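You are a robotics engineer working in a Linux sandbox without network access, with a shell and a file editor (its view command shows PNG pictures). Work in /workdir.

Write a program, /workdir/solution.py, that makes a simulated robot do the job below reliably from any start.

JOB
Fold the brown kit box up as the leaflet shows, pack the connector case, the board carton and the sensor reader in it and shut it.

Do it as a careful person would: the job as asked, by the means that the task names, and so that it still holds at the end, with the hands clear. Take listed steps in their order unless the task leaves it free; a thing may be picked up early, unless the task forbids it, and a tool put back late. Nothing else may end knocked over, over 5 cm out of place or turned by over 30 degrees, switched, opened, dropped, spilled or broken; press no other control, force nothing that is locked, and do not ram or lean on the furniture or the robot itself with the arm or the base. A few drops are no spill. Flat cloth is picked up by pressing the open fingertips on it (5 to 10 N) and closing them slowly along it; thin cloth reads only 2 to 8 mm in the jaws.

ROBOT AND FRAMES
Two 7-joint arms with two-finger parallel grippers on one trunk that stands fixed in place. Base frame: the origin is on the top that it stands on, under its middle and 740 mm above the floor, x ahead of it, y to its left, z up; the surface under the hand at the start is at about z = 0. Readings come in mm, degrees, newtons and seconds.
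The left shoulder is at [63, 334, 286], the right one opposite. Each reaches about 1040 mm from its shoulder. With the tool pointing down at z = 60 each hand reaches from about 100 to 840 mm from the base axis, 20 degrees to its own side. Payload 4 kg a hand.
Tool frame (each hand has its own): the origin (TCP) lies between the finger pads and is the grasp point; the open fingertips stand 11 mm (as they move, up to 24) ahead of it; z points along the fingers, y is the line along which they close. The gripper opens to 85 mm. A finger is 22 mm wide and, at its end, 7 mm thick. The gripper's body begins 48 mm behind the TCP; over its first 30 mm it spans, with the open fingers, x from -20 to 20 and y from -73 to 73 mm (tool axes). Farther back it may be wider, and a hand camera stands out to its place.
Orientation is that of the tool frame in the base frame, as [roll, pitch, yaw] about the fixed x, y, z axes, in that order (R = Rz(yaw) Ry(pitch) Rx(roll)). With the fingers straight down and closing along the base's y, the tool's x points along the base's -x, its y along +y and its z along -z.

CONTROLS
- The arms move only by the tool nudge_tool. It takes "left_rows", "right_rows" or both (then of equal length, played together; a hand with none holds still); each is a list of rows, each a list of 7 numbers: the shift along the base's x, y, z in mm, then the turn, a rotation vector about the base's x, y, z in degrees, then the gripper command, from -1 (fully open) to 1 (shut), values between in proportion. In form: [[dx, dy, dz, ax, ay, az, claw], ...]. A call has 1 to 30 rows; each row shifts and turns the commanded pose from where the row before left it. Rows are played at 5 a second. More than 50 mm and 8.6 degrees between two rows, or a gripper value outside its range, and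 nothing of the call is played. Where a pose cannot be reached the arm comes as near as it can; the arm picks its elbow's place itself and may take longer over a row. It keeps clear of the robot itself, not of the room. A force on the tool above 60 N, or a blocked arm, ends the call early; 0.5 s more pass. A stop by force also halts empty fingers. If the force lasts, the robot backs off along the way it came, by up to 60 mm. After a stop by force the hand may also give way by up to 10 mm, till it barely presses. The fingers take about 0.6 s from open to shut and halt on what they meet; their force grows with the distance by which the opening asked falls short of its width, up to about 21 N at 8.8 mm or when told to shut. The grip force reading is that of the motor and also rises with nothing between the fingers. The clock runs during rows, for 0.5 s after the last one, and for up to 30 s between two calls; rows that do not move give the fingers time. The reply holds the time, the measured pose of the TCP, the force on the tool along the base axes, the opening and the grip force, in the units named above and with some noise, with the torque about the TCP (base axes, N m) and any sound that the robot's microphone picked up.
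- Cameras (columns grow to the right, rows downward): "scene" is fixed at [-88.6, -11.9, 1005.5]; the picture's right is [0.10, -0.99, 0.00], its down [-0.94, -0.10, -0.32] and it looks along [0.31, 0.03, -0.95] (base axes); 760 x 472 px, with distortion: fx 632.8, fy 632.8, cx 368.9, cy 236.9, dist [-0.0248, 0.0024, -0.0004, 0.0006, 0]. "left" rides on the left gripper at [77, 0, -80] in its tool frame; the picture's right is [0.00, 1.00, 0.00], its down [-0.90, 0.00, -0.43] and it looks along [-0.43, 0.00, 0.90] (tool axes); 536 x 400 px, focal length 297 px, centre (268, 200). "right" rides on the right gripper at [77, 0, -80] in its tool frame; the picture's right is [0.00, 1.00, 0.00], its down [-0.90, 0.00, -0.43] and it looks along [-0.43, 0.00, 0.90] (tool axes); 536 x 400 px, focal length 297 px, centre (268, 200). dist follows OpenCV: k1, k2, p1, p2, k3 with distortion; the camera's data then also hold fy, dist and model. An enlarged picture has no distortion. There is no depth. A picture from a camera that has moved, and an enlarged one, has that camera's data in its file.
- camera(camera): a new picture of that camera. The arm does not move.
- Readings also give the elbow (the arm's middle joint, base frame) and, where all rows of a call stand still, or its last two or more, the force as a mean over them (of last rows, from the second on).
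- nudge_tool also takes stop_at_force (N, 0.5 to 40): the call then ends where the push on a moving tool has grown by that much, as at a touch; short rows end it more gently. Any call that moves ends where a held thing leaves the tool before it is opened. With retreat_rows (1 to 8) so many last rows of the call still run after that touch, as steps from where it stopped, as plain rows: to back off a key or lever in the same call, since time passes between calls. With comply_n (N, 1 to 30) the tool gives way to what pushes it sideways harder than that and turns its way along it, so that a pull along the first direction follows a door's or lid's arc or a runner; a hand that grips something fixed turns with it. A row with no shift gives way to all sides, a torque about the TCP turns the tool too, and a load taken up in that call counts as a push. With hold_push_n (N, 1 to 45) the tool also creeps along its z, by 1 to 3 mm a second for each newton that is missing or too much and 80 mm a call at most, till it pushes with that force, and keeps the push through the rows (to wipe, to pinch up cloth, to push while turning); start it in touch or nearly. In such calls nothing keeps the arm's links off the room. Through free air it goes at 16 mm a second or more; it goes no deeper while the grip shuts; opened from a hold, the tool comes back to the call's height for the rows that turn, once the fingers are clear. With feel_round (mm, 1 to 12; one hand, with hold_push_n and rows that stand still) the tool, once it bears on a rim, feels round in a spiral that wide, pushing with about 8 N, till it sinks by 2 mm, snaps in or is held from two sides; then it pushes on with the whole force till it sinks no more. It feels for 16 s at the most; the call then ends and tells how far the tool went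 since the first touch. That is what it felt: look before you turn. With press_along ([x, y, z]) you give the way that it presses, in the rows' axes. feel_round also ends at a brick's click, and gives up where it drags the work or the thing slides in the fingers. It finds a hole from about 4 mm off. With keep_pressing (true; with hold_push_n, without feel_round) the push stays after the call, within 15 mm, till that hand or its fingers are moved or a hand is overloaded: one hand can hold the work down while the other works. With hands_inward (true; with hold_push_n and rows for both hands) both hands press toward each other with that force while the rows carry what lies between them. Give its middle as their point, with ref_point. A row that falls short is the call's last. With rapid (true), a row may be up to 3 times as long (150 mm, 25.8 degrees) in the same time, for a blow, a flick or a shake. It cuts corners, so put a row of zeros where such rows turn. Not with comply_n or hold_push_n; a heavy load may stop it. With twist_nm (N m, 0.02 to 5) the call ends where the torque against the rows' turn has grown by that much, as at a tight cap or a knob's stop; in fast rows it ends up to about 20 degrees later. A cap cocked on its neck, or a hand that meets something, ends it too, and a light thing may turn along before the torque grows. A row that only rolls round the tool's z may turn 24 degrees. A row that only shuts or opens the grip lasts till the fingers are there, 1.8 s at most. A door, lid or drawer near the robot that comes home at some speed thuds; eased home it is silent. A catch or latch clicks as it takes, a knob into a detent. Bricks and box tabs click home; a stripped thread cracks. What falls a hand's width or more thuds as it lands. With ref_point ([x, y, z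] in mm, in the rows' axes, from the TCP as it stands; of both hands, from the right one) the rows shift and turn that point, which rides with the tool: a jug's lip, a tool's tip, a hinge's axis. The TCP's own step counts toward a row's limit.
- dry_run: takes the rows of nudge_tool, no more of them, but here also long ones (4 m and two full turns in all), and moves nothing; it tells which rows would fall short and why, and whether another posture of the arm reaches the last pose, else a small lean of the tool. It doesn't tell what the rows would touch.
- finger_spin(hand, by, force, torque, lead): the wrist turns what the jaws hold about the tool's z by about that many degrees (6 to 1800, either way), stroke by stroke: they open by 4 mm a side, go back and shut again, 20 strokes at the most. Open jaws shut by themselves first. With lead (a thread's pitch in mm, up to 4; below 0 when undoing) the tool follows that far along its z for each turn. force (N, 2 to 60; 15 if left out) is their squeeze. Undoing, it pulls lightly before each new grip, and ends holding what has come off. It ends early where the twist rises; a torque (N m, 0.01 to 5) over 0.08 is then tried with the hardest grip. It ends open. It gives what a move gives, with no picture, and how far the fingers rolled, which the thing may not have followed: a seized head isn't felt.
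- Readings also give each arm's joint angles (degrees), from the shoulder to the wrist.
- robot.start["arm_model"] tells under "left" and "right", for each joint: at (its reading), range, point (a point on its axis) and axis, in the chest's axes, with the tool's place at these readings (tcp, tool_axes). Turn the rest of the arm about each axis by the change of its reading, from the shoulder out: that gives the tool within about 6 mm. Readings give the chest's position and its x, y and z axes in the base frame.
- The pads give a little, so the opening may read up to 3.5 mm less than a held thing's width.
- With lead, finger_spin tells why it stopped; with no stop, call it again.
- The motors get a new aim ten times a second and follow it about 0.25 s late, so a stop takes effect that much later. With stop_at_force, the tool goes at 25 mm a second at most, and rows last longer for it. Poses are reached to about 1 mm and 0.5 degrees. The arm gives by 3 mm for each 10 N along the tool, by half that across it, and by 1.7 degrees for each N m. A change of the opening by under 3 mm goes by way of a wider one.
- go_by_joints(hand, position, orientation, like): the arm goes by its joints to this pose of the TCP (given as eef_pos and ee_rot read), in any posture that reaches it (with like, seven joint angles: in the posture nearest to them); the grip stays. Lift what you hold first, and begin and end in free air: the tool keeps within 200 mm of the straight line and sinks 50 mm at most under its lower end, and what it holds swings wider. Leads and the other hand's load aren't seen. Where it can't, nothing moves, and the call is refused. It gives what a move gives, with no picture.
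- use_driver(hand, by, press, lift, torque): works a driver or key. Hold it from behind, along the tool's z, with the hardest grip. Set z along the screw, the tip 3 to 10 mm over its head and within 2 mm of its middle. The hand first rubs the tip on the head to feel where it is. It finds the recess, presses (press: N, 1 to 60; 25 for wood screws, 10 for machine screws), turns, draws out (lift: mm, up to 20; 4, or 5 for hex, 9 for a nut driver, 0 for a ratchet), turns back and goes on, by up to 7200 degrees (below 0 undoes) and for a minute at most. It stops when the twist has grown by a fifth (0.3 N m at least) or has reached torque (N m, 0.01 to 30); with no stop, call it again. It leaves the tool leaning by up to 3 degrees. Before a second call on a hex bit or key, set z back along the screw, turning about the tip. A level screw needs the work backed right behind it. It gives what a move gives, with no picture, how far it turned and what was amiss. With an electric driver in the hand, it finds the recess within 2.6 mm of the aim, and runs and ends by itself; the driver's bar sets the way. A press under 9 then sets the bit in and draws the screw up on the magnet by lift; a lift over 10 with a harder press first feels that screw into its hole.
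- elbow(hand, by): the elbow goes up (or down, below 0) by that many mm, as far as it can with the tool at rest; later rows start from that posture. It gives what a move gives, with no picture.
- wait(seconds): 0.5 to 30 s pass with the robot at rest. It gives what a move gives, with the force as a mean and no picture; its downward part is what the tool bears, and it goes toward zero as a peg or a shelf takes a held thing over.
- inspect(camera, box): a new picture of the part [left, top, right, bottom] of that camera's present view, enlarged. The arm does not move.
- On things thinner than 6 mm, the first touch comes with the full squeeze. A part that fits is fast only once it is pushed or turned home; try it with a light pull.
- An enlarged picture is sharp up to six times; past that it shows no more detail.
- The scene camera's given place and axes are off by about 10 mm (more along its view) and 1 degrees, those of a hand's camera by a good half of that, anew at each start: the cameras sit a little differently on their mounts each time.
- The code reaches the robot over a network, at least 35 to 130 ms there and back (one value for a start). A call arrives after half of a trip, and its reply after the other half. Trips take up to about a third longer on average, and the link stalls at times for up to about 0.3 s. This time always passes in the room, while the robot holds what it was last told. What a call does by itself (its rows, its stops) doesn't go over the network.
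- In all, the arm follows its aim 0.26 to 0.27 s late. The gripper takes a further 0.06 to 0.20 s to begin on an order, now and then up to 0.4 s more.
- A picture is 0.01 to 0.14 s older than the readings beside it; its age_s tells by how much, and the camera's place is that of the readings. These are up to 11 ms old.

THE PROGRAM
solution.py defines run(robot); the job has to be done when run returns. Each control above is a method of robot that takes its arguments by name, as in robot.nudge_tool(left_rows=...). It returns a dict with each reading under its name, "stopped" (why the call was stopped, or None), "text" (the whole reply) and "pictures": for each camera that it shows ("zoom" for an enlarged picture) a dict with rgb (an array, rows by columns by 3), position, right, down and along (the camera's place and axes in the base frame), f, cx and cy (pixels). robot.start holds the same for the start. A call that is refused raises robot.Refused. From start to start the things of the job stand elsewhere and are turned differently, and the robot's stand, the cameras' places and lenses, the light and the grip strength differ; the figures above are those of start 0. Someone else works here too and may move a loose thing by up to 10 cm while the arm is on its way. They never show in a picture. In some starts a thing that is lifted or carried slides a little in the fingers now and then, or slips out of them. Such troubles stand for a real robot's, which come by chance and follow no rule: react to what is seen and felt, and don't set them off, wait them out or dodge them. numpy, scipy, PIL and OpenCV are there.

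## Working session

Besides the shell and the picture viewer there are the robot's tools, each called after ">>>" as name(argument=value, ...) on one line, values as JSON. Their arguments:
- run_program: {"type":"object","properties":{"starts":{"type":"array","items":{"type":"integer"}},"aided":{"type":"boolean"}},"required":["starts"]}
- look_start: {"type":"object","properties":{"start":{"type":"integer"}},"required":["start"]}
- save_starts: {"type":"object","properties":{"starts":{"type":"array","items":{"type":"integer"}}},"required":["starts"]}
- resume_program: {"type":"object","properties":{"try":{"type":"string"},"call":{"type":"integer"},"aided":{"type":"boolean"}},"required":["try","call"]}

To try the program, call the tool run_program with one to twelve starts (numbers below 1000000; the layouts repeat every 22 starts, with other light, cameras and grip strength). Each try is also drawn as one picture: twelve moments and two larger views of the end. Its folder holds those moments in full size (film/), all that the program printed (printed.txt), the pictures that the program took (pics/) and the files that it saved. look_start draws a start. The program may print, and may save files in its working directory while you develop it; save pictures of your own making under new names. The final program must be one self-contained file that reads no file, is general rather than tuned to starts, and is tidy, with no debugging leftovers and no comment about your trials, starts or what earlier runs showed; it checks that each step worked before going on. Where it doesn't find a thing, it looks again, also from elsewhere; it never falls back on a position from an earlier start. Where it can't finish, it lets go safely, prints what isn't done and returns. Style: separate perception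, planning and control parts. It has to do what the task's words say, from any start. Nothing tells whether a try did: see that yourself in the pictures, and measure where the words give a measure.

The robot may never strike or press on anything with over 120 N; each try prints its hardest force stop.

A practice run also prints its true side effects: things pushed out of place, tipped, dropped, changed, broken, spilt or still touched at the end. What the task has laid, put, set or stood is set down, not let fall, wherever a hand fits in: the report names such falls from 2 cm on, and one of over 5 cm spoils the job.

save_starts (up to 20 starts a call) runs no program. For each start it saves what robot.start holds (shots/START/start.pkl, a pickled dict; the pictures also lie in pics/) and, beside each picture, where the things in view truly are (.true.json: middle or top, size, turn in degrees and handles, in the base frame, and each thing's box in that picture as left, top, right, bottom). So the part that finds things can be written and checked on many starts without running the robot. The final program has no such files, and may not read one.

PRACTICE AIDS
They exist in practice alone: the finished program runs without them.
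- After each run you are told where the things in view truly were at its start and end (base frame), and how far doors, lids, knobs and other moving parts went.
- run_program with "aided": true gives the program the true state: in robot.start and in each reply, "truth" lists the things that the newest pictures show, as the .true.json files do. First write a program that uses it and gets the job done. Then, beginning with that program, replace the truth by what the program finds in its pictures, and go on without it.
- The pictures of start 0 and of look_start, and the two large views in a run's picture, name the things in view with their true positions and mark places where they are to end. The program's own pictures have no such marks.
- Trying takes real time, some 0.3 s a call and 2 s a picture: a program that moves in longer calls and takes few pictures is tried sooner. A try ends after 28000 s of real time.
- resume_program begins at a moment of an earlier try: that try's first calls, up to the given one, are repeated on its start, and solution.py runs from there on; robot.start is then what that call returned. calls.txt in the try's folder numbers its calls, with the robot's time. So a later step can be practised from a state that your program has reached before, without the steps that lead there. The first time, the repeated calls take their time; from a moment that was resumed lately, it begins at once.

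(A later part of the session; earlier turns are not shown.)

>>> run_program(starts=[140,142,143,144,145,146,147,151,152,153,159,161])

```text
start 140: the program ran to its end; ended at 911 s after 468 calls; force stops 0; side effects: none; picture: runs/089_start140/film.png
truly, at the start (base frame, mm): brown kit box middle [168.0, 41.0, 2.0], turned -86.0 degrees; connector case middle [187.0, 213.0, 9.0], turned -55.0 degrees; brown kit box inside top [170.0, 41.0, 3.0], turned -86.0 degrees; board carton middle [329.0, 258.0, 9.0], turned 63.0 degrees; sensor reader middle [242.0, -207.0, 9.0], turned -148.0 degrees; box leaflet middle [504.0, -36.0, 133.0], turned -95.0 degrees; brown kit box right lid wing middle [324.0, -34.0, 2.0], turned to 0.0 degrees (shut 90.0, open 0.0); brown kit box lid flap middle [381.0, 57.0, 2.0], turned to 0.0 degrees (shut 90.0, open 0.0); brown kit box lid middle [315.0, 52.0, 2.0], turned to -0.0 degrees (shut 90.0, open 0.0); brown kit box right back ear middle [251.0, -49.0, 2.0], turned to 0.0 degrees (shut 90.0, open 0.0); brown kit box back wall middle [244.0, 47.0, 2.0], turned to -0.0 degrees (shut 90.0, open 0.0); brown kit box left lid wing middle [311.0, 138.0, 2.0], turned to 0.0 degrees (shut 90.0, open 0.0); brown kit box right side middle [175.0, -55.0, 2.0], turned to 0.0 degrees (shut 90.0, open 0.0); brown kit box left back ear middle [236.0, 142.0, 2.0], turned to 0.0 degrees (shut 90.0, open 0.0); brown kit box left side middle [161.0, 137.0, 2.0], turned to 0.0 degrees (shut 90.0, open 0.0); brown kit box right front ear middle [98.0, -60.0, 2.0], turned to -0.0 degrees (shut 90.0, open 0.0)
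truly, at the end (base frame, mm): brown kit box middle [239.0, -51.0, 2.0], turned -3.0 degrees; brown kit box inside top [239.0, -50.0, 3.0], turned -3.0 degrees; brown kit box wall top middle [236.0, -105.0, 41.0], turned to 81.8 degrees (shut 90.0, open 0.0); brown kit box lid flap middle [236.0, -97.0, 30.0], turned to 87.1 degrees (shut 90.0, open 0.0); brown kit box front wall middle [236.0, -108.0, 21.0], turned to 89.3 degrees (shut 90.0, open 0.0); brown kit box back wall middle [241.0, 6.0, 21.0], turned to 86.9 degrees (shut 90.0, open 0.0); brown kit box inner wall middle [236.0, -101.0, 22.0], turned to 98.1 degrees (shut 90.0, open 0.0); brown kit box lid middle [239.0, -44.0, 43.0], turned to 90.7 degrees (shut 90.0, open 0.0); brown kit box right front ear middle [289.0, -107.0, 22.0], turned to 89.5 degrees (shut 90.0, open 0.0); brown kit box right back ear middle [296.0, 0.0, 21.0], turned to 89.2 degrees (shut 90.0, open 0.0); brown kit box left lid wing middle [166.0, -44.0, 29.0], turned to 86.7 degrees (shut 90.0, open 0.0); brown kit box right lid wing middle [311.0, -51.0, 29.0], turned to 87.0 degrees (shut 90.0, open 0.0); brown kit box right side middle [315.0, -55.0, 21.0], turned to 88.6 degrees (shut 90.0, open 0.0); brown kit box left side middle [162.0, -48.0, 21.0], turned to 88.6 degrees (shut 90.0, open 0.0); box leaflet middle [504.0, -36.0, 133.0], turned -95.0 degrees
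truly, parts that move: brown kit box right lid wing turns from 90 (shut) to 0 (open) degrees: 0 at the start, 0 to 163.7 on the way, 87 at the end; brown kit box lid flap turns from 90 (shut) to 0 (open) degrees: 0 at the start, 0 to 107.4 on the way, 87.1 at the end; brown kit box lid turns from 90 (shut) to 0 (open) degrees: -0 at the start, -0.1 to 90.7 on the way, 90.7 at the end; brown kit box right back ear turns from 90 (shut) to 0 (open) degrees: 0 at the start, -77.5 to 158.4 on the way, 89.2 at the end; brown kit box back wall turns from 90 (shut) to 0 (open) degrees: -0 at the start, -0.2 to 90.7 on the way, 86.9 at the end; brown kit box left lid wing turns from 90 (shut) to 0 (open) degrees: 0 at the start, 0 to 162.6 on the way, 86.7 at the end; brown kit box right side turns from 90 (shut) to 0 (open) degrees: 0 at the start, 0 to 160.6 on the way, 88.6 at the end; brown kit box left back ear turns from 90 (shut) to 0 (open) degrees: 0 at the start, -78.3 to 153.7 on the way, 89.2 at the end
A motion failed: the connector case is not where it was
The box is folded, packed and shut.

start 142: the program ran to its end; ended at 982 s after 492 calls; force stops 0; side effects: none; picture: runs/089_start142/film.png
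truly, at the start (base frame, mm): brown kit box middle [148.0, 14.0, 2.0], turned -83.0 degrees; connector case middle [132.0, 195.0, 9.0], turned 86.0 degrees; brown kit box inside top [150.0, 14.0, 3.0], turned -83.0 degrees; board carton middle [269.0, 181.0, 9.0], turned -150.0 degrees; sensor reader middle [180.0, -172.0, 9.0], turned -5.0 degrees; box leaflet middle [500.0, -17.0, 133.0], turned -96.0 degrees; brown kit box left lid wing middle [286.0, 117.0, 2.0], turned to 0.0 degrees (shut 90.0, open 0.0); brown kit box right lid wing middle [307.0, -54.0, 2.0], turned to 0.0 degrees (shut 90.0, open 0.0); brown kit box lid flap middle [360.0, 39.0, 2.0], turned to 0.0 degrees (shut 90.0, open 0.0); brown kit box lid middle [294.0, 31.0, 2.0], turned to -0.0 degrees (shut 90.0, open 0.0); brown kit box left back ear middle [212.0, 118.0, 2.0], turned to 0.0 degrees (shut 90.0, open 0.0); brown kit box right back ear middle [234.0, -72.0, 2.0], turned to 0.0 degrees (shut 90.0, open 0.0); brown kit box back wall middle [224.0, 23.0, 2.0], turned to -0.0 degrees (shut 90.0, open 0.0); brown kit box right side middle [159.0, -81.0, 2.0], turned to 0.0 degrees (shut 90.0, open 0.0)
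truly, at the end (base frame, mm): brown kit box middle [239.0, -49.0, 2.0], turned 0.0 degrees; brown kit box inside top [239.0, -47.0, 3.0], turned 0.0 degrees; brown kit box wall top middle [239.0, -103.0, 41.0], turned to 81.5 degrees (shut 90.0, open 0.0); brown kit box lid flap middle [239.0, -94.0, 30.0], turned to 88.2 degrees (shut 90.0, open 0.0); brown kit box back wall middle [240.0, 9.0, 21.0], turned to 86.9 degrees (shut 90.0, open 0.0); brown kit box front wall middle [239.0, -106.0, 21.0], turned to 89.3 degrees (shut 90.0, open 0.0); brown kit box inner wall middle [239.0, -99.0, 22.0], turned to 97.4 degrees (shut 90.0, open 0.0); brown kit box lid middle [239.0, -42.0, 43.0], turned to 90.6 degrees (shut 90.0, open 0.0); brown kit box right front ear middle [292.0, -103.0, 22.0], turned to 89.5 degrees (shut 90.0, open 0.0); brown kit box right back ear middle [294.0, 4.0, 21.0], turned to 89.2 degrees (shut 90.0, open 0.0); brown kit box left lid wing middle [167.0, -44.0, 29.0], turned to 89.0 degrees (shut 90.0, open 0.0); brown kit box right lid wing middle [311.0, -46.0, 29.0], turned to 89.2 degrees (shut 90.0, open 0.0); brown kit box right side middle [316.0, -50.0, 21.0], turned to 88.6 degrees (shut 90.0, open 0.0); brown kit box left side middle [162.0, -49.0, 21.0], turned to 88.6 degrees (shut 90.0, open 0.0); box leaflet middle [500.0, -17.0, 133.0], turned -96.0 degrees
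truly, parts that move: brown kit box left lid wing turns from 90 (shut) to 0 (open) degrees: 0 at the start, 0 to 164.2 on the way, 89 at the end; brown kit box right lid wing turns from 90 (shut) to 0 (open) degrees: 0 at the start, -0.1 to 164.6 on the way, 89.2 at the end; brown kit box lid flap turns from 90 (shut) to 0 (open) degrees: 0 at the start, -0.1 to 106.4 on the way, 88.2 at the end; brown kit box lid turns from 90 (shut) to 0 (open) degrees: -0 at the start, -0.7 to 90.6 on the way, 90.6 at the end; brown kit box left back ear turns from 90 (shut) to 0 (open) degrees: 0 at the start, -78.3 to 155.1 on the way, 89.2 at the end; brown kit box right back ear turns from 90 (shut) to 0 (open) degrees: 0 at the start, -78.1 to 158.7 on the way, 89.2 at the end; brown kit box back wall turns from 90 (shut) to 0 (open) degrees: -0 at the start, -0.3 to 90.7 on the way, 86.9 at the end; brown kit box right side turns from 90 (shut) to 0 (open) degrees: 0 at the start, 0 to 160.7 on the way, 88.6 at the end
A motion failed: the connector case is not where it was
A motion failed: the box is not where it was
The box is folded, packed and shut.

start 143: the program ran to its end; ended at 923 s after 469 calls; force stops 0; side effects: none; picture: runs/089_start143/film.png
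truly, at the start (base frame, mm): brown kit box middle [159.0, 128.0, 2.0], turned -115.0 degrees; connector case middle [187.0, 338.0, 9.0], turned 137.0 degrees; brown kit box inside top [161.0, 128.0, 3.0], turned -115.0 degrees; board carton middle [334.0, 268.0, 9.0], turned -94.0 degrees; sensor reader middle [163.0, -170.0, 9.0], turned -83.0 degrees; box leaflet middle [500.0, 54.0, 133.0], turned -87.0 degrees; brown kit box lid flap middle [353.0, 37.0, 2.0], turned to 0.0 degrees (shut 90.0, open 0.0); brown kit box lid middle [293.0, 66.0, 2.0], turned to -0.0 degrees (shut 90.0, open 0.0); brown kit box left lid wing middle [331.0, 142.0, 2.0], turned to 0.0 degrees (shut 90.0, open 0.0); hub hood middle [245.0, 725.0, 40.0], turned -90.0 degrees; brown kit box right lid wing middle [258.0, -13.0, 2.0], turned to 0.0 degrees (shut 90.0, open 0.0); brown kit box back wall middle [228.0, 96.0, 2.0], turned to -0.0 degrees (shut 90.0, open 0.0); brown kit box left back ear middle [268.0, 183.0, 2.0], turned to 0.0 degrees (shut 90.0, open 0.0); brown kit box right back ear middle [187.0, 10.0, 2.0], turned to 0.0 degrees (shut 90.0, open 0.0); brown kit box left side middle [200.0, 215.0, 2.0], turned to 0.0 degrees (shut 90.0, open 0.0); brown kit box right side middle [118.0, 41.0, 2.0], turned to 0.0 degrees (shut 90.0, open 0.0)
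truly, at the end (base frame, mm): brown kit box middle [236.0, -50.0, 2.0], turned -1.0 degrees; brown kit box inside top [236.0, -48.0, 3.0], turned -1.0 degrees; brown kit box wall top middle [235.0, -104.0, 41.0], turned to 82.6 degrees (shut 90.0, open 0.0); brown kit box lid flap middle [236.0, -95.0, 30.0], turned to 87.7 degrees (shut 90.0, open 0.0); brown kit box front wall middle [235.0, -107.0, 21.0], turned to 89.2 degrees (shut 90.0, open 0.0); brown kit box back wall middle [237.0, 8.0, 21.0], turned to 86.4 degrees (shut 90.0, open 0.0); brown kit box inner wall middle [235.0, -100.0, 22.0], turned to 96.3 degrees (shut 90.0, open 0.0); brown kit box lid middle [236.0, -43.0, 43.0], turned to 90.9 degrees (shut 90.0, open 0.0); brown kit box right front ear middle [288.0, -104.0, 21.0], turned to 89.5 degrees (shut 90.0, open 0.0); brown kit box right back ear middle [292.0, 3.0, 21.0], turned to 89.2 degrees (shut 90.0, open 0.0); brown kit box left lid wing middle [164.0, -44.0, 29.0], turned to 87.6 degrees (shut 90.0, open 0.0); brown kit box right lid wing middle [309.0, -47.0, 29.0], turned to 87.1 degrees (shut 90.0, open 0.0); brown kit box right side middle [313.0, -51.0, 21.0], turned to 89.6 degrees (shut 90.0, open 0.0); brown kit box left side middle [159.0, -49.0, 21.0], turned to 88.6 degrees (shut 90.0, open 0.0); box leaflet middle [500.0, 54.0, 133.0], turned -87.0 degrees
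truly, parts that move: brown kit box lid flap turns from 90 (shut) to 0 (open) degrees: 0 at the start, -0.1 to 106.5 on the way, 87.7 at the end; brown kit box lid turns from 90 (shut) to 0 (open) degrees: -0 at the start, -0.4 to 90.9 on the way, 90.9 at the end; brown kit box left lid wing turns from 90 (shut) to 0 (open) degrees: 0 at the start, 0 to 165.5 on the way, 87.6 at the end; brown kit box right lid wing turns from 90 (shut) to 0 (open) degrees: 0 at the start, 0 to 162.7 on the way, 87.1 at the end; brown kit box back wall turns from 90 (shut) to 0 (open) degrees: -0 at the start, -0.2 to 90.7 on the way, 86.4 at the end; brown kit box left back ear turns from 90 (shut) to 0 (open) degrees: 0 at the start, -78.9 to 151.4 on the way, 89.1 at the end; brown kit box right back ear turns from 90 (shut) to 0 (open) degrees: 0 at the start, -77.8 to 158.8 on the way, 89.2 at the end; brown kit box left side turns from 90 (shut) to 0 (open) degrees: 0 at the start, 0 to 160.9 on the way, 88.6 at the end
A motion failed: the sensor reader is not where it was
The box is folded, packed and shut.

start 144: the program ran to its end; ended at 941 s after 460 calls; force stops 0; side effects: none; picture: runs/089_start144/film.png
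truly, at the start (base frame, mm): brown kit box middle [131.0, 4.0, 2.0], turned -83.0 degrees; connector case middle [276.0, 326.0, 9.0], turned -15.0 degrees; brown kit box inside top [133.0, 4.0, 3.0], turned -83.0 degrees; board carton middle [158.0, 235.0, 9.0], turned -81.0 degrees; sensor reader middle [177.0, -177.0, 9.0], turned 169.0 degrees; box leaflet middle [493.0, 21.0, 133.0], turned -96.0 degrees; brown kit box lid flap middle [343.0, 31.0, 2.0], turned to 0.0 degrees (shut 90.0, open 0.0); brown kit box lid middle [277.0, 23.0, 2.0], turned to -0.0 degrees (shut 90.0, open 0.0); brown kit box right lid wing middle [290.0, -62.0, 2.0], turned to 0.0 degrees (shut 90.0, open 0.0); brown kit box left lid wing middle [268.0, 108.0, 2.0], turned to 0.0 degrees (shut 90.0, open 0.0); brown kit box back wall middle [207.0, 14.0, 2.0], turned to -0.0 degrees (shut 90.0, open 0.0); brown kit box right back ear middle [218.0, -81.0, 2.0], turned to 0.0 degrees (shut 90.0, open 0.0); brown kit box left back ear middle [194.0, 109.0, 2.0], turned to 0.0 degrees (shut 90.0, open 0.0); hub hood middle [245.0, 725.0, 40.0], turned -90.0 degrees; brown kit box right side middle [143.0, -91.0, 2.0], turned to 0.0 degrees (shut 90.0, open 0.0); brown kit box left side middle [119.0, 100.0, 2.0], turned to 0.0 degrees (shut 90.0, open 0.0)
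truly, at the end (base frame, mm): brown kit box middle [235.0, -49.0, 2.0], turned -2.0 degrees; brown kit box inside top [235.0, -47.0, 3.0], turned -2.0 degrees; brown kit box wall top middle [234.0, -102.0, 41.0], turned to 82.0 degrees (shut 90.0, open 0.0); brown kit box lid flap middle [234.0, -94.0, 30.0], turned to 87.8 degrees (shut 90.0, open 0.0); brown kit box back wall middle [237.0, 9.0, 21.0], turned to 86.4 degrees (shut 90.0, open 0.0); brown kit box front wall middle [233.0, -106.0, 21.0], turned to 89.3 degrees (shut 90.0, open 0.0); brown kit box inner wall middle [234.0, -98.0, 22.0], turned to 96.9 degrees (shut 90.0, open 0.0); brown kit box lid middle [236.0, -41.0, 43.0], turned to 90.8 degrees (shut 90.0, open 0.0); brown kit box right front ear middle [286.0, -104.0, 21.0], turned to 89.5 degrees (shut 90.0, open 0.0); brown kit box right back ear middle [291.0, 3.0, 21.0], turned to 89.2 degrees (shut 90.0, open 0.0); brown kit box left lid wing middle [163.0, -42.0, 29.0], turned to 88.2 degrees (shut 90.0, open 0.0); brown kit box right lid wing middle [308.0, -47.0, 29.0], turned to 89.1 degrees (shut 90.0, open 0.0); brown kit box left side middle [159.0, -46.0, 21.0], turned to 89.1 degrees (shut 90.0, open 0.0); brown kit box right side middle [312.0, -51.0, 21.0], turned to 89.4 degrees (shut 90.0, open 0.0); box leaflet middle [493.0, 21.0, 133.0], turned -96.0 degrees
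truly, parts that move: brown kit box lid flap turns from 90 (shut) to 0 (open) degrees: 0 at the start, -0.1 to 106.2 on the way, 87.8 at the end; brown kit box lid turns from 90 (shut) to 0 (open) degrees: -0 at the start, -0 to 90.8 on the way, 90.8 at the end; brown kit box right lid wing turns from 90 (shut) to 0 (open) degrees: 0 at the start, -0.1 to 165.2 on the way, 89.1 at the end; brown kit box left lid wing turns from 90 (shut) to 0 (open) degrees: 0 at the start, 0 to 164.2 on the way, 88.2 at the end; brown kit box back wall turns from 90 (shut) to 0 (open) degrees: -0 at the start, -0.2 to 90.7 on the way, 86.4 at the end; brown kit box right back ear turns from 90 (shut) to 0 (open) degrees: 0 at the start, -78.2 to 156.8 on the way, 89.2 at the end; brown kit box left back ear turns from 90 (shut) to 0 (open) degrees: 0 at the start, -78.1 to 157.4 on the way, 89.2 at the end; brown kit box right side turns from 90 (shut) to 0 (open) degrees: 0 at the start, 0 to 160.7 on the way, 89.4 at the end
The box is folded, packed and shut.

start 145: the program ran to its end; ended at 1149 s after 568 calls; force stops 0; side effects: none; picture: runs/089_start145/film.png
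truly, at the start (base frame, mm): brown kit box middle [138.0, -8.0, 2.0], turned -108.0 degrees; connector case middle [306.0, 97.0, 9.0], turned 104.0 degrees; brown kit box inside top [139.0, -9.0, 3.0], turned -108.0 degrees; board carton middle [308.0, 235.0, 9.0], turned -98.0 degrees; sensor reader middle [199.0, -285.0, 9.0], turned -37.0 degrees; box leaflet middle [491.0, -30.0, 133.0], turned -90.0 degrees; brown kit box lid flap middle [341.0, -76.0, 2.0], turned to 0.0 degrees (shut 90.0, open 0.0); brown kit box lid middle [277.0, -55.0, 2.0], turned to -0.0 degrees (shut 90.0, open 0.0); brown kit box right lid wing middle [253.0, -137.0, 2.0], turned to 0.0 degrees (shut 90.0, open 0.0); brown kit box left lid wing middle [307.0, 26.0, 2.0], turned to 0.0 degrees (shut 90.0, open 0.0); brown kit box back wall middle [210.0, -32.0, 2.0], turned to -0.0 degrees (shut 90.0, open 0.0); brown kit box right back ear middle [179.0, -123.0, 2.0], turned to 0.0 degrees (shut 90.0, open 0.0); brown kit box left back ear middle [240.0, 59.0, 2.0], turned to 0.0 degrees (shut 90.0, open 0.0); brown kit box right side middle [107.0, -100.0, 2.0], turned to 0.0 degrees (shut 90.0, open 0.0); brown kit box left side middle [168.0, 83.0, 2.0], turned to 0.0 degrees (shut 90.0, open 0.0)
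truly, at the end (base frame, mm): brown kit box middle [239.0, -53.0, 2.0], turned 0.0 degrees; connector case middle [198.0, -53.0, 12.0], turned -180.0 degrees; brown kit box inside top [239.0, -51.0, 3.0], turned 0.0 degrees; board carton middle [272.0, -51.0, 12.0], turned 0.0 degrees; sensor reader middle [233.0, -47.0, 12.0], turned 0.0 degrees; brown kit box lid flap middle [239.0, 6.0, 142.0], turned to 53.3 degrees (shut 90.0, open 0.0); brown kit box lid middle [240.0, 24.0, 83.0], turned to 45.0 degrees (shut 90.0, open 0.0); brown kit box left lid wing middle [167.0, 10.0, 84.0], turned to 86.2 degrees (shut 90.0, open 0.0); brown kit box right lid wing middle [312.0, 9.0, 84.0], turned to 86.3 degrees (shut 90.0, open 0.0); brown kit box wall top middle [239.0, -107.0, 40.0], turned to 91.6 degrees (shut 90.0, open 0.0); brown kit box front wall middle [239.0, -110.0, 21.0], turned to 89.2 degrees (shut 90.0, open 0.0); brown kit box back wall middle [239.0, 16.0, 17.0], turned to 50.2 degrees (shut 90.0, open 0.0); brown kit box left back ear middle [185.0, 2.0, 21.0], turned to 86.1 degrees (shut 90.0, open 0.0); brown kit box inner wall middle [239.0, -103.0, 21.0], turned to 87.3 degrees (shut 90.0, open 0.0); brown kit box right back ear middle [294.0, 1.0, 21.0], turned to 86.1 degrees (shut 90.0, open 0.0); brown kit box right front ear middle [292.0, -107.0, 21.0], turned to 89.5 degrees (shut 90.0, open 0.0)
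truly, parts that move: brown kit box lid flap turns from 90 (shut) to 0 (open) degrees: 0 at the start, -0.1 to 101.8 on the way, 53.3 at the end; brown kit box lid turns from 90 (shut) to 0 (open) degrees: -0 at the start, -0.1 to 78.9 on the way, 45 at the end; brown kit box right lid wing turns from 90 (shut) to 0 (open) degrees: 0 at the start, -0.1 to 162.5 on the way, 86.3 at the end; brown kit box left lid wing turns from 90 (shut) to 0 (open) degrees: 0 at the start, -0.1 to 162.2 on the way, 86.2 at the end; brown kit box back wall turns from 90 (shut) to 0 (open) degrees: -0 at the start, -0.3 to 90.7 on the way, 50.2 at the end; brown kit box right back ear turns from 90 (shut) to 0 (open) degrees: 0 at the start, -78.6 to 160.8 on the way, 86.1 at the end; brown kit box left back ear turns from 90 (shut) to 0 (open) degrees: 0 at the start, -76.8 to 153 on the way, 86.1 at the end; brown kit box right side turns from 90 (shut) to 0 (open) degrees: 0 at the start, 0 to 160.9 on the way, 89.7 at the end
A motion failed: the edge slipped off the finger
A motion failed: the edge slipped off the finger
Stopped: not found: box. Not done: shut the lid and tuck its flap in.

start 146: the program ran to its end; ended at 922 s after 458 calls; force stops 0; side effects: none; picture: runs/089_start146/film.png
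truly, at the start (base frame, mm): brown kit box middle [124.0, 28.0, 2.0], turned -92.0 degrees; connector case middle [286.0, 216.0, 9.0], turned -98.0 degrees; brown kit box inside top [125.0, 28.0, 3.0], turned -92.0 degrees; board carton middle [139.0, 225.0, 9.0], turned 130.0 degrees; sensor reader middle [204.0, -179.0, 9.0], turned 123.0 degrees; box leaflet middle [485.0, 51.0, 133.0], turned -88.0 degrees; brown kit box lid flap middle [337.0, 20.0, 2.0], turned to 0.0 degrees (shut 90.0, open 0.0); brown kit box lid middle [271.0, 23.0, 2.0], turned to -0.0 degrees (shut 90.0, open 0.0); brown kit box right lid wing middle [270.0, -64.0, 2.0], turned to 0.0 degrees (shut 90.0, open 0.0); brown kit box left lid wing middle [277.0, 108.0, 2.0], turned to 0.0 degrees (shut 90.0, open 0.0); brown kit box back wall middle [200.0, 25.0, 2.0], turned to -0.0 degrees (shut 90.0, open 0.0); brown kit box right back ear middle [195.0, -70.0, 2.0], turned to 0.0 degrees (shut 90.0, open 0.0); brown kit box left back ear middle [203.0, 121.0, 2.0], turned to 0.0 degrees (shut 90.0, open 0.0); brown kit box right side middle [120.0, -68.0, 2.0], turned to 0.0 degrees (shut 90.0, open 0.0); brown kit box left side middle [127.0, 124.0, 2.0], turned to 0.0 degrees (shut 90.0, open 0.0); brown kit box front wall middle [47.0, 31.0, 2.0], turned to -0.0 degrees (shut 90.0, open 0.0)
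truly, at the end (base frame, mm): brown kit box middle [241.0, -51.0, 2.0], turned -3.0 degrees; brown kit box inside top [241.0, -49.0, 3.0], turned -3.0 degrees; brown kit box wall top middle [238.0, -104.0, 41.0], turned to 81.8 degrees (shut 90.0, open 0.0); brown kit box lid flap middle [238.0, -96.0, 30.0], turned to 87.8 degrees (shut 90.0, open 0.0); brown kit box back wall middle [244.0, 7.0, 21.0], turned to 86.4 degrees (shut 90.0, open 0.0); brown kit box front wall middle [238.0, -107.0, 21.0], turned to 89.3 degrees (shut 90.0, open 0.0); brown kit box inner wall middle [238.0, -100.0, 22.0], turned to 97.0 degrees (shut 90.0, open 0.0); brown kit box lid middle [241.0, -43.0, 43.0], turned to 90.8 degrees (shut 90.0, open 0.0); brown kit box right front ear middle [290.0, -107.0, 21.0], turned to 89.5 degrees (shut 90.0, open 0.0); brown kit box right back ear middle [298.0, 0.0, 21.0], turned to 89.2 degrees (shut 90.0, open 0.0); brown kit box left lid wing middle [168.0, -42.0, 29.0], turned to 87.4 degrees (shut 90.0, open 0.0); brown kit box right lid wing middle [313.0, -50.0, 29.0], turned to 88.4 degrees (shut 90.0, open 0.0); brown kit box left side middle [164.0, -47.0, 21.0], turned to 88.5 degrees (shut 90.0, open 0.0); brown kit box right side middle [317.0, -54.0, 21.0], turned to 89.2 degrees (shut 90.0, open 0.0); box leaflet middle [485.0, 51.0, 133.0], turned -88.0 degrees
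truly, parts that move: brown kit box lid flap turns from 90 (shut) to 0 (open) degrees: 0 at the start, -0.1 to 109.6 on the way, 87.8 at the end; brown kit box lid turns from 90 (shut) to 0 (open) degrees: -0 at the start, -0 to 90.8 on the way, 90.8 at the end; brown kit box right lid wing turns from 90 (shut) to 0 (open) degrees: 0 at the start, 0 to 163.7 on the way, 88.4 at the end; brown kit box left lid wing turns from 90 (shut) to 0 (open) degrees: 0 at the start, 0 to 164.7 on the way, 87.4 at the end; brown kit box back wall turns from 90 (shut) to 0 (open) degrees: -0 at the start, -0.4 to 90.7 on the way, 86.4 at the end; brown kit box right back ear turns from 90 (shut) to 0 (open) degrees: 0 at the start, -78.2 to 157.3 on the way, 89.2 at the end; brown kit box left back ear turns from 90 (shut) to 0 (open) degrees: 0 at the start, -76.8 to 153.9 on the way, 89.1 at the end; brown kit box right side turns from 90 (shut) to 0 (open) degrees: 0 at the start, 0 to 160.7 on the way, 89.2 at the end
The box is folded, packed and shut.

start 147: the program ran to its end; ended at 896 s after 452 calls; force stops 0; side effects: none; picture: runs/089_start147/film.png
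truly, at the start (base frame, mm): brown kit box middle [168.0, -56.0, 2.0], turned -78.0 degrees; connector case middle [160.0, 123.0, 9.0], turned 104.0 degrees; brown kit box inside top [169.0, -55.0, 3.0], turned -78.0 degrees; board carton middle [306.0, 220.0, 9.0], turned 128.0 degrees; sensor reader middle [304.0, -218.0, 9.0], turned 88.0 degrees; brown kit box right lid wing middle [332.0, -110.0, 2.0], turned to 0.0 degrees (shut 90.0, open 0.0); brown kit box right back ear middle [261.0, -134.0, 2.0], turned to 0.0 degrees (shut 90.0, open 0.0); box leaflet middle [492.0, -4.0, 133.0], turned -84.0 degrees; brown kit box lid middle [312.0, -26.0, 2.0], turned to 0.0 degrees (shut 90.0, open 0.0); brown kit box right side middle [187.0, -150.0, 2.0], turned to -0.0 degrees (shut 90.0, open 0.0); brown kit box back wall middle [242.0, -40.0, 2.0], turned to 0.0 degrees (shut 90.0, open 0.0); brown kit box lid flap middle [377.0, -13.0, 2.0], turned to -0.0 degrees (shut 90.0, open 0.0); brown kit box right front ear middle [111.0, -165.0, 2.0], turned to -0.0 degrees (shut 90.0, open 0.0); brown kit box left lid wing middle [297.0, 59.0, 2.0], turned to 0.0 degrees (shut 90.0, open 0.0); brown kit box left back ear middle [222.0, 53.0, 2.0], turned to 0.0 degrees (shut 90.0, open 0.0); brown kit box front wall middle [93.0, -71.0, 2.0], turned to -0.0 degrees (shut 90.0, open 0.0)
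truly, at the end (base frame, mm): brown kit box middle [238.0, -50.0, 2.0], turned 0.0 degrees; brown kit box inside top [238.0, -48.0, 3.0], turned 0.0 degrees; brown kit box wall top middle [238.0, -103.0, 41.0], turned to 82.7 degrees (shut 90.0, open 0.0); brown kit box lid flap middle [238.0, -95.0, 30.0], turned to 87.6 degrees (shut 90.0, open 0.0); brown kit box back wall middle [238.0, 8.0, 21.0], turned to 86.5 degrees (shut 90.0, open 0.0); brown kit box front wall middle [238.0, -106.0, 21.0], turned to 89.2 degrees (shut 90.0, open 0.0); brown kit box inner wall middle [238.0, -99.0, 22.0], turned to 96.2 degrees (shut 90.0, open 0.0); brown kit box lid middle [238.0, -42.0, 43.0], turned to 91.0 degrees (shut 90.0, open 0.0); brown kit box right front ear middle [291.0, -103.0, 22.0], turned to 89.5 degrees (shut 90.0, open 0.0); brown kit box right back ear middle [293.0, 4.0, 21.0], turned to 89.2 degrees (shut 90.0, open 0.0); brown kit box left lid wing middle [166.0, -45.0, 29.0], turned to 87.9 degrees (shut 90.0, open 0.0); brown kit box right lid wing middle [311.0, -46.0, 29.0], turned to 88.5 degrees (shut 90.0, open 0.0); brown kit box left side middle [161.0, -49.0, 21.0], turned to 88.6 degrees (shut 90.0, open 0.0); brown kit box right side middle [315.0, -50.0, 21.0], turned to 88.7 degrees (shut 90.0, open 0.0); box leaflet middle [492.0, -4.0, 133.0], turned -84.0 degrees
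truly, parts that move: brown kit box right lid wing turns from 90 (shut) to 0 (open) degrees: 0 at the start, 0 to 164.3 on the way, 88.5 at the end; brown kit box right back ear turns from 90 (shut) to 0 (open) degrees: 0 at the start, -77.7 to 157.6 on the way, 89.2 at the end; brown kit box lid turns from 90 (shut) to 0 (open) degrees: 0 at the start, -0.2 to 91.1 on the way, 91 at the end; brown kit box right side turns from 90 (shut) to 0 (open) degrees: -0 at the start, -0 to 160.6 on the way, 88.7 at the end; brown kit box back wall turns from 90 (shut) to 0 (open) degrees: 0 at the start, -0.3 to 90.7 on the way, 86.5 at the end; brown kit box lid flap turns from 90 (shut) to 0 (open) degrees: -0 at the start, -0.1 to 112.9 on the way, 87.6 at the end; brown kit box right front ear turns from 90 (shut) to 0 (open) degrees: -0 at the start, -74.3 to 164.5 on the way, 89.5 at the end; brown kit box left lid wing turns from 90 (shut) to 0 (open) degrees: 0 at the start, 0 to 165.8 on the way, 87.9 at the end
The box is folded, packed and shut.

start 151: the program ran to its end; ended at 880 s after 460 calls; force stops 0; side effects: none; picture: runs/089_start151/film.png
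truly, at the start (base frame, mm): brown kit box middle [140.0, -18.0, 2.0], turned -93.0 degrees; connector case middle [161.0, 313.0, 9.0], turned 82.0 degrees; brown kit box inside top [142.0, -18.0, 3.0], turned -93.0 degrees; board carton middle [168.0, 188.0, 9.0], turned -129.0 degrees; sensor reader middle [245.0, -329.0, 9.0], turned 17.0 degrees; box leaflet middle [482.0, -37.0, 133.0], turned -98.0 degrees; brown kit box lid flap middle [354.0, -29.0, 2.0], turned to 0.0 degrees (shut 90.0, open 0.0); brown kit box right lid wing middle [285.0, -112.0, 2.0], turned to 0.0 degrees (shut 90.0, open 0.0); brown kit box lid middle [287.0, -26.0, 2.0], turned to -0.0 degrees (shut 90.0, open 0.0); brown kit box left lid wing middle [294.0, 60.0, 2.0], turned to 0.0 degrees (shut 90.0, open 0.0); brown kit box back wall middle [216.0, -22.0, 2.0], turned to -0.0 degrees (shut 90.0, open 0.0); brown kit box right back ear middle [211.0, -118.0, 2.0], turned to 0.0 degrees (shut 90.0, open 0.0); brown kit box left back ear middle [220.0, 74.0, 2.0], turned to 0.0 degrees (shut 90.0, open 0.0); brown kit box right side middle [135.0, -114.0, 2.0], turned to 0.0 degrees (shut 90.0, open 0.0); brown kit box left side middle [145.0, 78.0, 2.0], turned to 0.0 degrees (shut 90.0, open 0.0)
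truly, at the end (base frame, mm): brown kit box inside top [239.0, -48.0, 3.0], turned -3.0 degrees; brown kit box wall top middle [237.0, -103.0, 41.0], turned to 81.2 degrees (shut 90.0, open 0.0); brown kit box lid flap middle [237.0, -95.0, 30.0], turned to 87.7 degrees (shut 90.0, open 0.0); brown kit box front wall middle [237.0, -107.0, 21.0], turned to 89.3 degrees (shut 90.0, open 0.0); brown kit box back wall middle [242.0, 8.0, 21.0], turned to 86.5 degrees (shut 90.0, open 0.0); brown kit box inner wall middle [237.0, -100.0, 22.0], turned to 97.7 degrees (shut 90.0, open 0.0); brown kit box right front ear middle [289.0, -106.0, 22.0], turned to 89.5 degrees (shut 90.0, open 0.0); brown kit box lid middle [240.0, -42.0, 43.0], turned to 90.9 degrees (shut 90.0, open 0.0); brown kit box right back ear middle [296.0, 1.0, 21.0], turned to 89.1 degrees (shut 90.0, open 0.0); brown kit box left lid wing middle [167.0, -42.0, 29.0], turned to 86.7 degrees (shut 90.0, open 0.0); brown kit box right lid wing middle [312.0, -49.0, 29.0], turned to 86.7 degrees (shut 90.0, open 0.0); brown kit box right side middle [316.0, -53.0, 21.0], turned to 88.6 degrees (shut 90.0, open 0.0); brown kit box left side middle [162.0, -46.0, 21.0], turned to 88.6 degrees (shut 90.0, open 0.0); box leaflet middle [482.0, -37.0, 133.0], turned -98.0 degrees
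truly, parts that move: brown kit box lid flap turns from 90 (shut) to 0 (open) degrees: 0 at the start, -0.1 to 105.3 on the way, 87.7 at the end; brown kit box right lid wing turns from 90 (shut) to 0 (open) degrees: 0 at the start, 0 to 162.4 on the way, 86.7 at the end; brown kit box lid turns from 90 (shut) to 0 (open) degrees: -0 at the start, -0.1 to 90.9 on the way, 90.9 at the end; brown kit box left lid wing turns from 90 (shut) to 0 (open) degrees: 0 at the start, 0 to 162.8 on the way, 86.7 at the end; brown kit box back wall turns from 90 (shut) to 0 (open) degrees: -0 at the start, -0.3 to 90.7 on the way, 86.5 at the end; brown kit box right back ear turns from 90 (shut) to 0 (open) degrees: 0 at the start, -78.4 to 157.4 on the way, 89.1 at the end; brown kit box left back ear turns from 90 (shut) to 0 (open) degrees: 0 at the start, -78.7 to 155.1 on the way, 89.1 at the end; brown kit box right side turns from 90 (shut) to 0 (open) degrees: 0 at the start, 0 to 160.8 on the way, 88.6 at the end
The box is folded, packed and shut.

start 152: the program ran to its end; ended at 956 s after 477 calls; force stops 0; side effects: none; picture: runs/089_start152/film.png
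truly, at the start (base frame, mm): brown kit box middle [147.0, 22.0, 2.0], turned -103.0 degrees; connector case middle [313.0, 151.0, 9.0], turned 88.0 degrees; brown kit box inside top [149.0, 22.0, 3.0], turned -103.0 degrees; board carton middle [247.0, 246.0, 9.0], turned 127.0 degrees; sensor reader middle [178.0, -184.0, 9.0], turned 16.0 degrees; box leaflet middle [487.0, 43.0, 133.0], turned -91.0 degrees; brown kit box lid flap middle [356.0, -24.0, 2.0], turned to 0.0 degrees (shut 90.0, open 0.0); brown kit box lid middle [291.0, -10.0, 2.0], turned to -0.0 degrees (shut 90.0, open 0.0); brown kit box right lid wing middle [275.0, -94.0, 2.0], turned to 0.0 degrees (shut 90.0, open 0.0); brown kit box left lid wing middle [312.0, 73.0, 2.0], turned to 0.0 degrees (shut 90.0, open 0.0); brown kit box back wall middle [222.0, 6.0, 2.0], turned to -0.0 degrees (shut 90.0, open 0.0); brown kit box right back ear middle [200.0, -88.0, 2.0], turned to 0.0 degrees (shut 90.0, open 0.0); brown kit box left back ear middle [242.0, 99.0, 2.0], turned to 0.0 degrees (shut 90.0, open 0.0); brown kit box right side middle [126.0, -72.0, 2.0], turned to 0.0 degrees (shut 90.0, open 0.0); brown kit box left side middle [168.0, 116.0, 2.0], turned to 0.0 degrees (shut 90.0, open 0.0)
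truly, at the end (base frame, mm): brown kit box middle [240.0, -51.0, 2.0], turned -1.0 degrees; brown kit box inside top [240.0, -50.0, 3.0], turned -1.0 degrees; brown kit box wall top middle [239.0, -105.0, 41.0], turned to 80.6 degrees (shut 90.0, open 0.0); brown kit box lid flap middle [239.0, -97.0, 30.0], turned to 87.8 degrees (shut 90.0, open 0.0); brown kit box front wall middle [239.0, -108.0, 21.0], turned to 89.3 degrees (shut 90.0, open 0.0); brown kit box inner wall middle [239.0, -101.0, 22.0], turned to 98.2 degrees (shut 90.0, open 0.0); brown kit box back wall middle [240.0, 6.0, 21.0], turned to 86.5 degrees (shut 90.0, open 0.0); brown kit box lid middle [240.0, -44.0, 43.0], turned to 90.8 degrees (shut 90.0, open 0.0); brown kit box right front ear middle [292.0, -106.0, 22.0], turned to 89.5 degrees (shut 90.0, open 0.0); brown kit box right back ear middle [295.0, 1.0, 21.0], turned to 89.1 degrees (shut 90.0, open 0.0); brown kit box right lid wing middle [312.0, -48.0, 29.0], turned to 89.0 degrees (shut 90.0, open 0.0); brown kit box left lid wing middle [167.0, -46.0, 29.0], turned to 87.2 degrees (shut 90.0, open 0.0); brown kit box right side middle [317.0, -53.0, 21.0], turned to 88.5 degrees (shut 90.0, open 0.0); brown kit box left side middle [163.0, -50.0, 21.0], turned to 88.5 degrees (shut 90.0, open 0.0); box leaflet middle [492.0, 41.0, 133.0], turned -91.0 degrees
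truly, parts that move: brown kit box lid flap turns from 90 (shut) to 0 (open) degrees: 0 at the start, -0.1 to 108.5 on the way, 87.8 at the end; brown kit box lid turns from 90 (shut) to 0 (open) degrees: -0 at the start, -0.5 to 90.8 on the way, 90.8 at the end; brown kit box right lid wing turns from 90 (shut) to 0 (open) degrees: 0 at the start, 0 to 165.1 on the way, 89 at the end; brown kit box left lid wing turns from 90 (shut) to 0 (open) degrees: 0 at the start, 0 to 164.3 on the way, 87.2 at the end; brown kit box back wall turns from 90 (shut) to 0 (open) degrees: -0 at the start, -0.3 to 90.7 on the way, 86.5 at the end; brown kit box right back ear turns from 90 (shut) to 0 (open) degrees: 0 at the start, -78 to 157.4 on the way, 89.1 at the end; brown kit box left back ear turns from 90 (shut) to 0 (open) degrees: 0 at the start, -78.5 to 152.6 on the way, 89.1 at the end; brown kit box right side turns from 90 (shut) to 0 (open) degrees: 0 at the start, 0 to 160.7 on the way, 88.5 at the end
A motion failed: the connector case is not where it was
The box is folded, packed and shut.

start 153: the program ran to its end; ended at 946 s after 458 calls; force stops 0; side effects: none; picture: runs/089_start153/film.png
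truly, at the start (base frame, mm): brown kit box middle [151.0, 26.0, 2.0], turned -108.0 degrees; connector case middle [208.0, 262.0, 9.0], turned -3.0 degrees; brown kit box inside top [153.0, 25.0, 3.0], turned -108.0 degrees; board carton middle [322.0, 240.0, 9.0], turned 1.0 degrees; sensor reader middle [128.0, -153.0, 9.0], turned 111.0 degrees; box leaflet middle [481.0, -58.0, 133.0], turned -90.0 degrees; brown kit box lid flap middle [355.0, -41.0, 2.0], turned to 0.0 degrees (shut 90.0, open 0.0); brown kit box lid middle [291.0, -20.0, 2.0], turned to -0.0 degrees (shut 90.0, open 0.0); brown kit box left lid wing middle [320.0, 61.0, 2.0], turned to 0.0 degrees (shut 90.0, open 0.0); brown kit box right lid wing middle [267.0, -102.0, 2.0], turned to 0.0 degrees (shut 90.0, open 0.0); brown kit box back wall middle [224.0, 2.0, 2.0], turned to -0.0 degrees (shut 90.0, open 0.0); brown kit box left back ear middle [253.0, 94.0, 2.0], turned to 0.0 degrees (shut 90.0, open 0.0); brown kit box right back ear middle [193.0, -89.0, 2.0], turned to 0.0 degrees (shut 90.0, open 0.0); brown kit box left side middle [181.0, 117.0, 2.0], turned to 0.0 degrees (shut 90.0, open 0.0); brown kit box right side middle [122.0, -66.0, 2.0], turned to 0.0 degrees (shut 90.0, open 0.0); hub hood middle [245.0, 725.0, 40.0], turned -90.0 degrees
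truly, at the end (base frame, mm): brown kit box middle [234.0, -53.0, 2.0], turned -3.0 degrees; brown kit box inside top [234.0, -51.0, 3.0], turned -3.0 degrees; brown kit box wall top middle [232.0, -106.0, 41.0], turned to 81.5 degrees (shut 90.0, open 0.0); brown kit box lid flap middle [232.0, -98.0, 30.0], turned to 87.6 degrees (shut 90.0, open 0.0); brown kit box back wall middle [237.0, 5.0, 21.0], turned to 86.4 degrees (shut 90.0, open 0.0); brown kit box front wall middle [231.0, -109.0, 21.0], turned to 89.3 degrees (shut 90.0, open 0.0); brown kit box inner wall middle [232.0, -102.0, 22.0], turned to 97.4 degrees (shut 90.0, open 0.0); brown kit box lid middle [235.0, -45.0, 43.0], turned to 91.0 degrees (shut 90.0, open 0.0); brown kit box right front ear middle [284.0, -109.0, 21.0], turned to 89.5 degrees (shut 90.0, open 0.0); brown kit box right back ear middle [291.0, -2.0, 21.0], turned to 89.2 degrees (shut 90.0, open 0.0); brown kit box left lid wing middle [162.0, -45.0, 29.0], turned to 88.5 degrees (shut 90.0, open 0.0); brown kit box right lid wing middle [307.0, -52.0, 29.0], turned to 88.2 degrees (shut 90.0, open 0.0); brown kit box right side middle [311.0, -56.0, 21.0], turned to 88.9 degrees (shut 90.0, open 0.0); brown kit box left side middle [157.0, -49.0, 21.0], turned to 88.6 degrees (shut 90.0, open 0.0); box leaflet middle [481.0, -58.0, 133.0], turned -90.0 degrees
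truly, parts that move: brown kit box lid flap turns from 90 (shut) to 0 (open) degrees: 0 at the start, -0.1 to 110.1 on the way, 87.6 at the end; brown kit box lid turns from 90 (shut) to 0 (open) degrees: -0 at the start, -0 to 91 on the way, 91 at the end; brown kit box left lid wing turns from 90 (shut) to 0 (open) degrees: 0 at the start, -0.4 to 164.5 on the way, 88.5 at the end; brown kit box right lid wing turns from 90 (shut) to 0 (open) degrees: 0 at the start, 0 to 165.2 on the way, 88.2 at the end; brown kit box back wall turns from 90 (shut) to 0 (open) degrees: -0 at the start, -0.2 to 90.7 on the way, 86.4 at the end; brown kit box left back ear turns from 90 (shut) to 0 (open) degrees: 0 at the start, -77 to 152.1 on the way, 89.1 at the end; brown kit box right back ear turns from 90 (shut) to 0 (open) degrees: 0 at the start, -78 to 158.1 on the way, 89.2 at the end; brown kit box left side turns from 90 (shut) to 0 (open) degrees: 0 at the start, 0 to 160.3 on the way, 88.6 at the end
The box is folded, packed and shut.

start 159: the program ran to its end; ended at 897 s after 458 calls; force stops 0; side effects: none; picture: runs/089_start159/film.png
truly, at the start (base frame, mm): brown kit box middle [169.0, -64.0, 2.0], turned -92.0 degrees; connector case middle [64.0, 165.0, 9.0], turned 88.0 degrees; brown kit box inside top [171.0, -64.0, 3.0], turned -92.0 degrees; board carton middle [285.0, 93.0, 9.0], turned -120.0 degrees; sensor reader middle [311.0, -263.0, 9.0], turned -24.0 degrees; box leaflet middle [499.0, 90.0, 133.0], turned -84.0 degrees; brown kit box right lid wing middle [316.0, -156.0, 2.0], turned to 0.0 degrees (shut 90.0, open 0.0); brown kit box right back ear middle [241.0, -163.0, 2.0], turned to 0.0 degrees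 (shut 90.0, open 0.0); brown kit box left lid wing middle [322.0, 16.0, 2.0], turned to 0.0 degrees (shut 90.0, open 0.0); brown kit box lid middle [316.0, -70.0, 2.0], turned to -0.0 degrees (shut 90.0, open 0.0); brown kit box right side middle [166.0, -161.0, 2.0], turned to 0.0 degrees (shut 90.0, open 0.0); brown kit box lid flap middle [383.0, -72.0, 2.0], turned to 0.0 degrees (shut 90.0, open 0.0); brown kit box back wall middle [245.0, -67.0, 2.0], turned to -0.0 degrees (shut 90.0, open 0.0); brown kit box left back ear middle [248.0, 29.0, 2.0], turned to 0.0 degrees (shut 90.0, open 0.0); brown kit box right front ear middle [88.0, -157.0, 2.0], turned to -0.0 degrees (shut 90.0, open 0.0); brown kit box left side middle [173.0, 32.0, 2.0], turned to 0.0 degrees (shut 90.0, open 0.0)
truly, at the end (base frame, mm): brown kit box middle [239.0, -50.0, 2.0], turned -2.0 degrees; brown kit box inside top [239.0, -48.0, 3.0], turned -2.0 degrees; brown kit box wall top middle [238.0, -103.0, 41.0], turned to 82.4 degrees (shut 90.0, open 0.0); brown kit box lid flap middle [238.0, -95.0, 30.0], turned to 87.4 degrees (shut 90.0, open 0.0); brown kit box front wall middle [237.0, -106.0, 21.0], turned to 89.2 degrees (shut 90.0, open 0.0); brown kit box back wall middle [241.0, 8.0, 21.0], turned to 86.5 degrees (shut 90.0, open 0.0); brown kit box inner wall middle [238.0, -99.0, 22.0], turned to 96.5 degrees (shut 90.0, open 0.0); brown kit box lid middle [239.0, -42.0, 43.0], turned to 91.2 degrees (shut 90.0, open 0.0); brown kit box right front ear middle [290.0, -104.0, 22.0], turned to 89.5 degrees (shut 90.0, open 0.0); brown kit box right back ear middle [295.0, 2.0, 21.0], turned to 89.1 degrees (shut 90.0, open 0.0); brown kit box left lid wing middle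 [166.0, -43.0, 29.0], turned to 87.0 degrees (shut 90.0, open 0.0); brown kit box right lid wing middle [312.0, -47.0, 29.0], turned to 87.9 degrees (shut 90.0, open 0.0); brown kit box right side middle [316.0, -52.0, 21.0], turned to 88.6 degrees (shut 90.0, open 0.0); brown kit box left side middle [162.0, -47.0, 21.0], turned to 88.8 degrees (shut 90.0, open 0.0); box leaflet middle [499.0, 90.0, 133.0], turned -84.0 degrees
truly, parts that move: brown kit box right lid wing turns from 90 (shut) to 0 (open) degrees: 0 at the start, -0.1 to 166 on the way, 87.9 at the end; brown kit box right back ear turns from 90 (shut) to 0 (open) degrees: 0 at the start, -77.5 to 153.3 on the way, 89.1 at the end; brown kit box left lid wing turns from 90 (shut) to 0 (open) degrees: 0 at the start, -0.1 to 164.3 on the way, 87 at the end; brown kit box lid turns from 90 (shut) to 0 (open) degrees: -0 at the start, -0.1 to 91.2 on the way, 91.2 at the end; brown kit box right side turns from 90 (shut) to 0 (open) degrees: 0 at the start, 0 to 160.6 on the way, 88.6 at the end; brown kit box lid flap turns from 90 (shut) to 0 (open) degrees: 0 at the start, -0.1 to 107.7 on the way, 87.4 at the end; brown kit box back wall turns from 90 (shut) to 0 (open) degrees: -0 at the start, -0.3 to 90.7 on the way, 86.5 at the end; brown kit box left back ear turns from 90 (shut) to 0 (open) degrees: 0 at the start, -77.9 to 154.9 on the way, 89.2 at the end
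The box is folded, packed and shut.

start 161: the program ran to its end; ended at 974 s after 493 calls; force stops 0; side effects: none; picture: runs/089_start161/film.png
truly, at the start (base frame, mm): brown kit box middle [167.0, 18.0, 2.0], turned -2.0 degrees; connector case middle [320.0, 218.0, 9.0], turned -154.0 degrees; brown kit box inside top [167.0, 19.0, 3.0], turned -2.0 degrees; board carton middle [239.0, 339.0, 9.0], turned 129.0 degrees; sensor reader middle [242.0, -243.0, 9.0], turned 148.0 degrees; box leaflet middle [514.0, 119.0, 133.0], turned -92.0 degrees; brown kit box right front ear middle [260.0, -63.0, 2.0], turned to -0.0 degrees (shut 90.0, open 0.0); brown kit box right side middle [263.0, 14.0, 2.0], turned to 0.0 degrees (shut 90.0, open 0.0); brown kit box right back ear middle [266.0, 89.0, 2.0], turned to 0.0 degrees (shut 90.0, open 0.0); brown kit box front wall middle [164.0, -59.0, 2.0], turned to -0.0 degrees (shut 90.0, open 0.0); brown kit box wall top middle [163.0, -81.0, 2.0], turned to -0.0 degrees (shut 90.0, open 0.0); brown kit box inner wall middle [162.0, -104.0, 2.0], turned to 0.0 degrees (shut 90.0, open 0.0); brown kit box right lid wing middle [259.0, 164.0, 2.0], turned to 0.0 degrees (shut 90.0, open 0.0); brown kit box back wall middle [170.0, 94.0, 2.0], turned to -0.0 degrees (shut 90.0, open 0.0); brown kit box lid flap middle [175.0, 231.0, 2.0], turned to 0.0 degrees (shut 90.0, open 0.0); brown kit box lid middle [173.0, 165.0, 2.0], turned to -0.0 degrees (shut 90.0, open 0.0)
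truly, at the end (base frame, mm): brown kit box middle [238.0, -50.0, 2.0], turned -2.0 degrees; brown kit box inside top [238.0, -49.0, 3.0], turned -2.0 degrees; brown kit box wall top middle [236.0, -104.0, 41.0], turned to 81.4 degrees (shut 90.0, open 0.0); brown kit box lid flap middle [236.0, -96.0, 30.0], turned to 87.4 degrees (shut 90.0, open 0.0); brown kit box front wall middle [236.0, -107.0, 21.0], turned to 89.3 degrees (shut 90.0, open 0.0); brown kit box back wall middle [239.0, 7.0, 21.0], turned to 86.5 degrees (shut 90.0, open 0.0); brown kit box inner wall middle [236.0, -100.0, 22.0], turned to 97.7 degrees (shut 90.0, open 0.0); brown kit box lid middle [238.0, -43.0, 43.0], turned to 91.0 degrees (shut 90.0, open 0.0); brown kit box right front ear middle [289.0, -105.0, 21.0], turned to 89.5 degrees (shut 90.0, open 0.0); brown kit box right back ear middle [294.0, 1.0, 21.0], turned to 89.2 degrees (shut 90.0, open 0.0); brown kit box left lid wing middle [165.0, -44.0, 29.0], turned to 86.7 degrees (shut 90.0, open 0.0); brown kit box right lid wing middle [310.0, -48.0, 29.0], turned to 89.9 degrees (shut 90.0, open 0.0); brown kit box right side middle [314.0, -53.0, 21.0], turned to 88.8 degrees (shut 90.0, open 0.0); brown kit box left side middle [161.0, -48.0, 21.0], turned to 88.6 degrees (shut 90.0, open 0.0); box leaflet middle [514.0, 119.0, 133.0], turned -92.0 degrees
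truly, parts that move: brown kit box right front ear turns from 90 (shut) to 0 (open) degrees: -0 at the start, -73.5 to 167.6 on the way, 89.5 at the end; brown kit box right side turns from 90 (shut) to 0 (open) degrees: 0 at the start, 0 to 160.6 on the way, 88.8 at the end; brown kit box right back ear turns from 90 (shut) to 0 (open) degrees: 0 at the start, -77.7 to 160 on the way, 89.2 at the end; brown kit box front wall turns from 90 (shut) to 0 (open) degrees: -0 at the start, -0.1 to 90.8 on the way, 89.3 at the end; brown kit box wall top turns from 90 (shut) to 0 (open) degrees: -0 at the start, -0.4 to 98.5 on the way, 81.4 at the end; brown kit box inner wall turns from 90 (shut) to 0 (open) degrees: 0 at the start, 0 to 109.3 on the way, 97.7 at the end; brown kit box right lid wing turns from 90 (shut) to 0 (open) degrees: 0 at the start, 0 to 165.5 on the way, 89.9 at the end; brown kit box back wall turns from 90 (shut) to 0 (open) degrees: -0 at the start, -0.2 to 90.7 on the way, 86.5 at the end
The box is folded, packed and shut.
```

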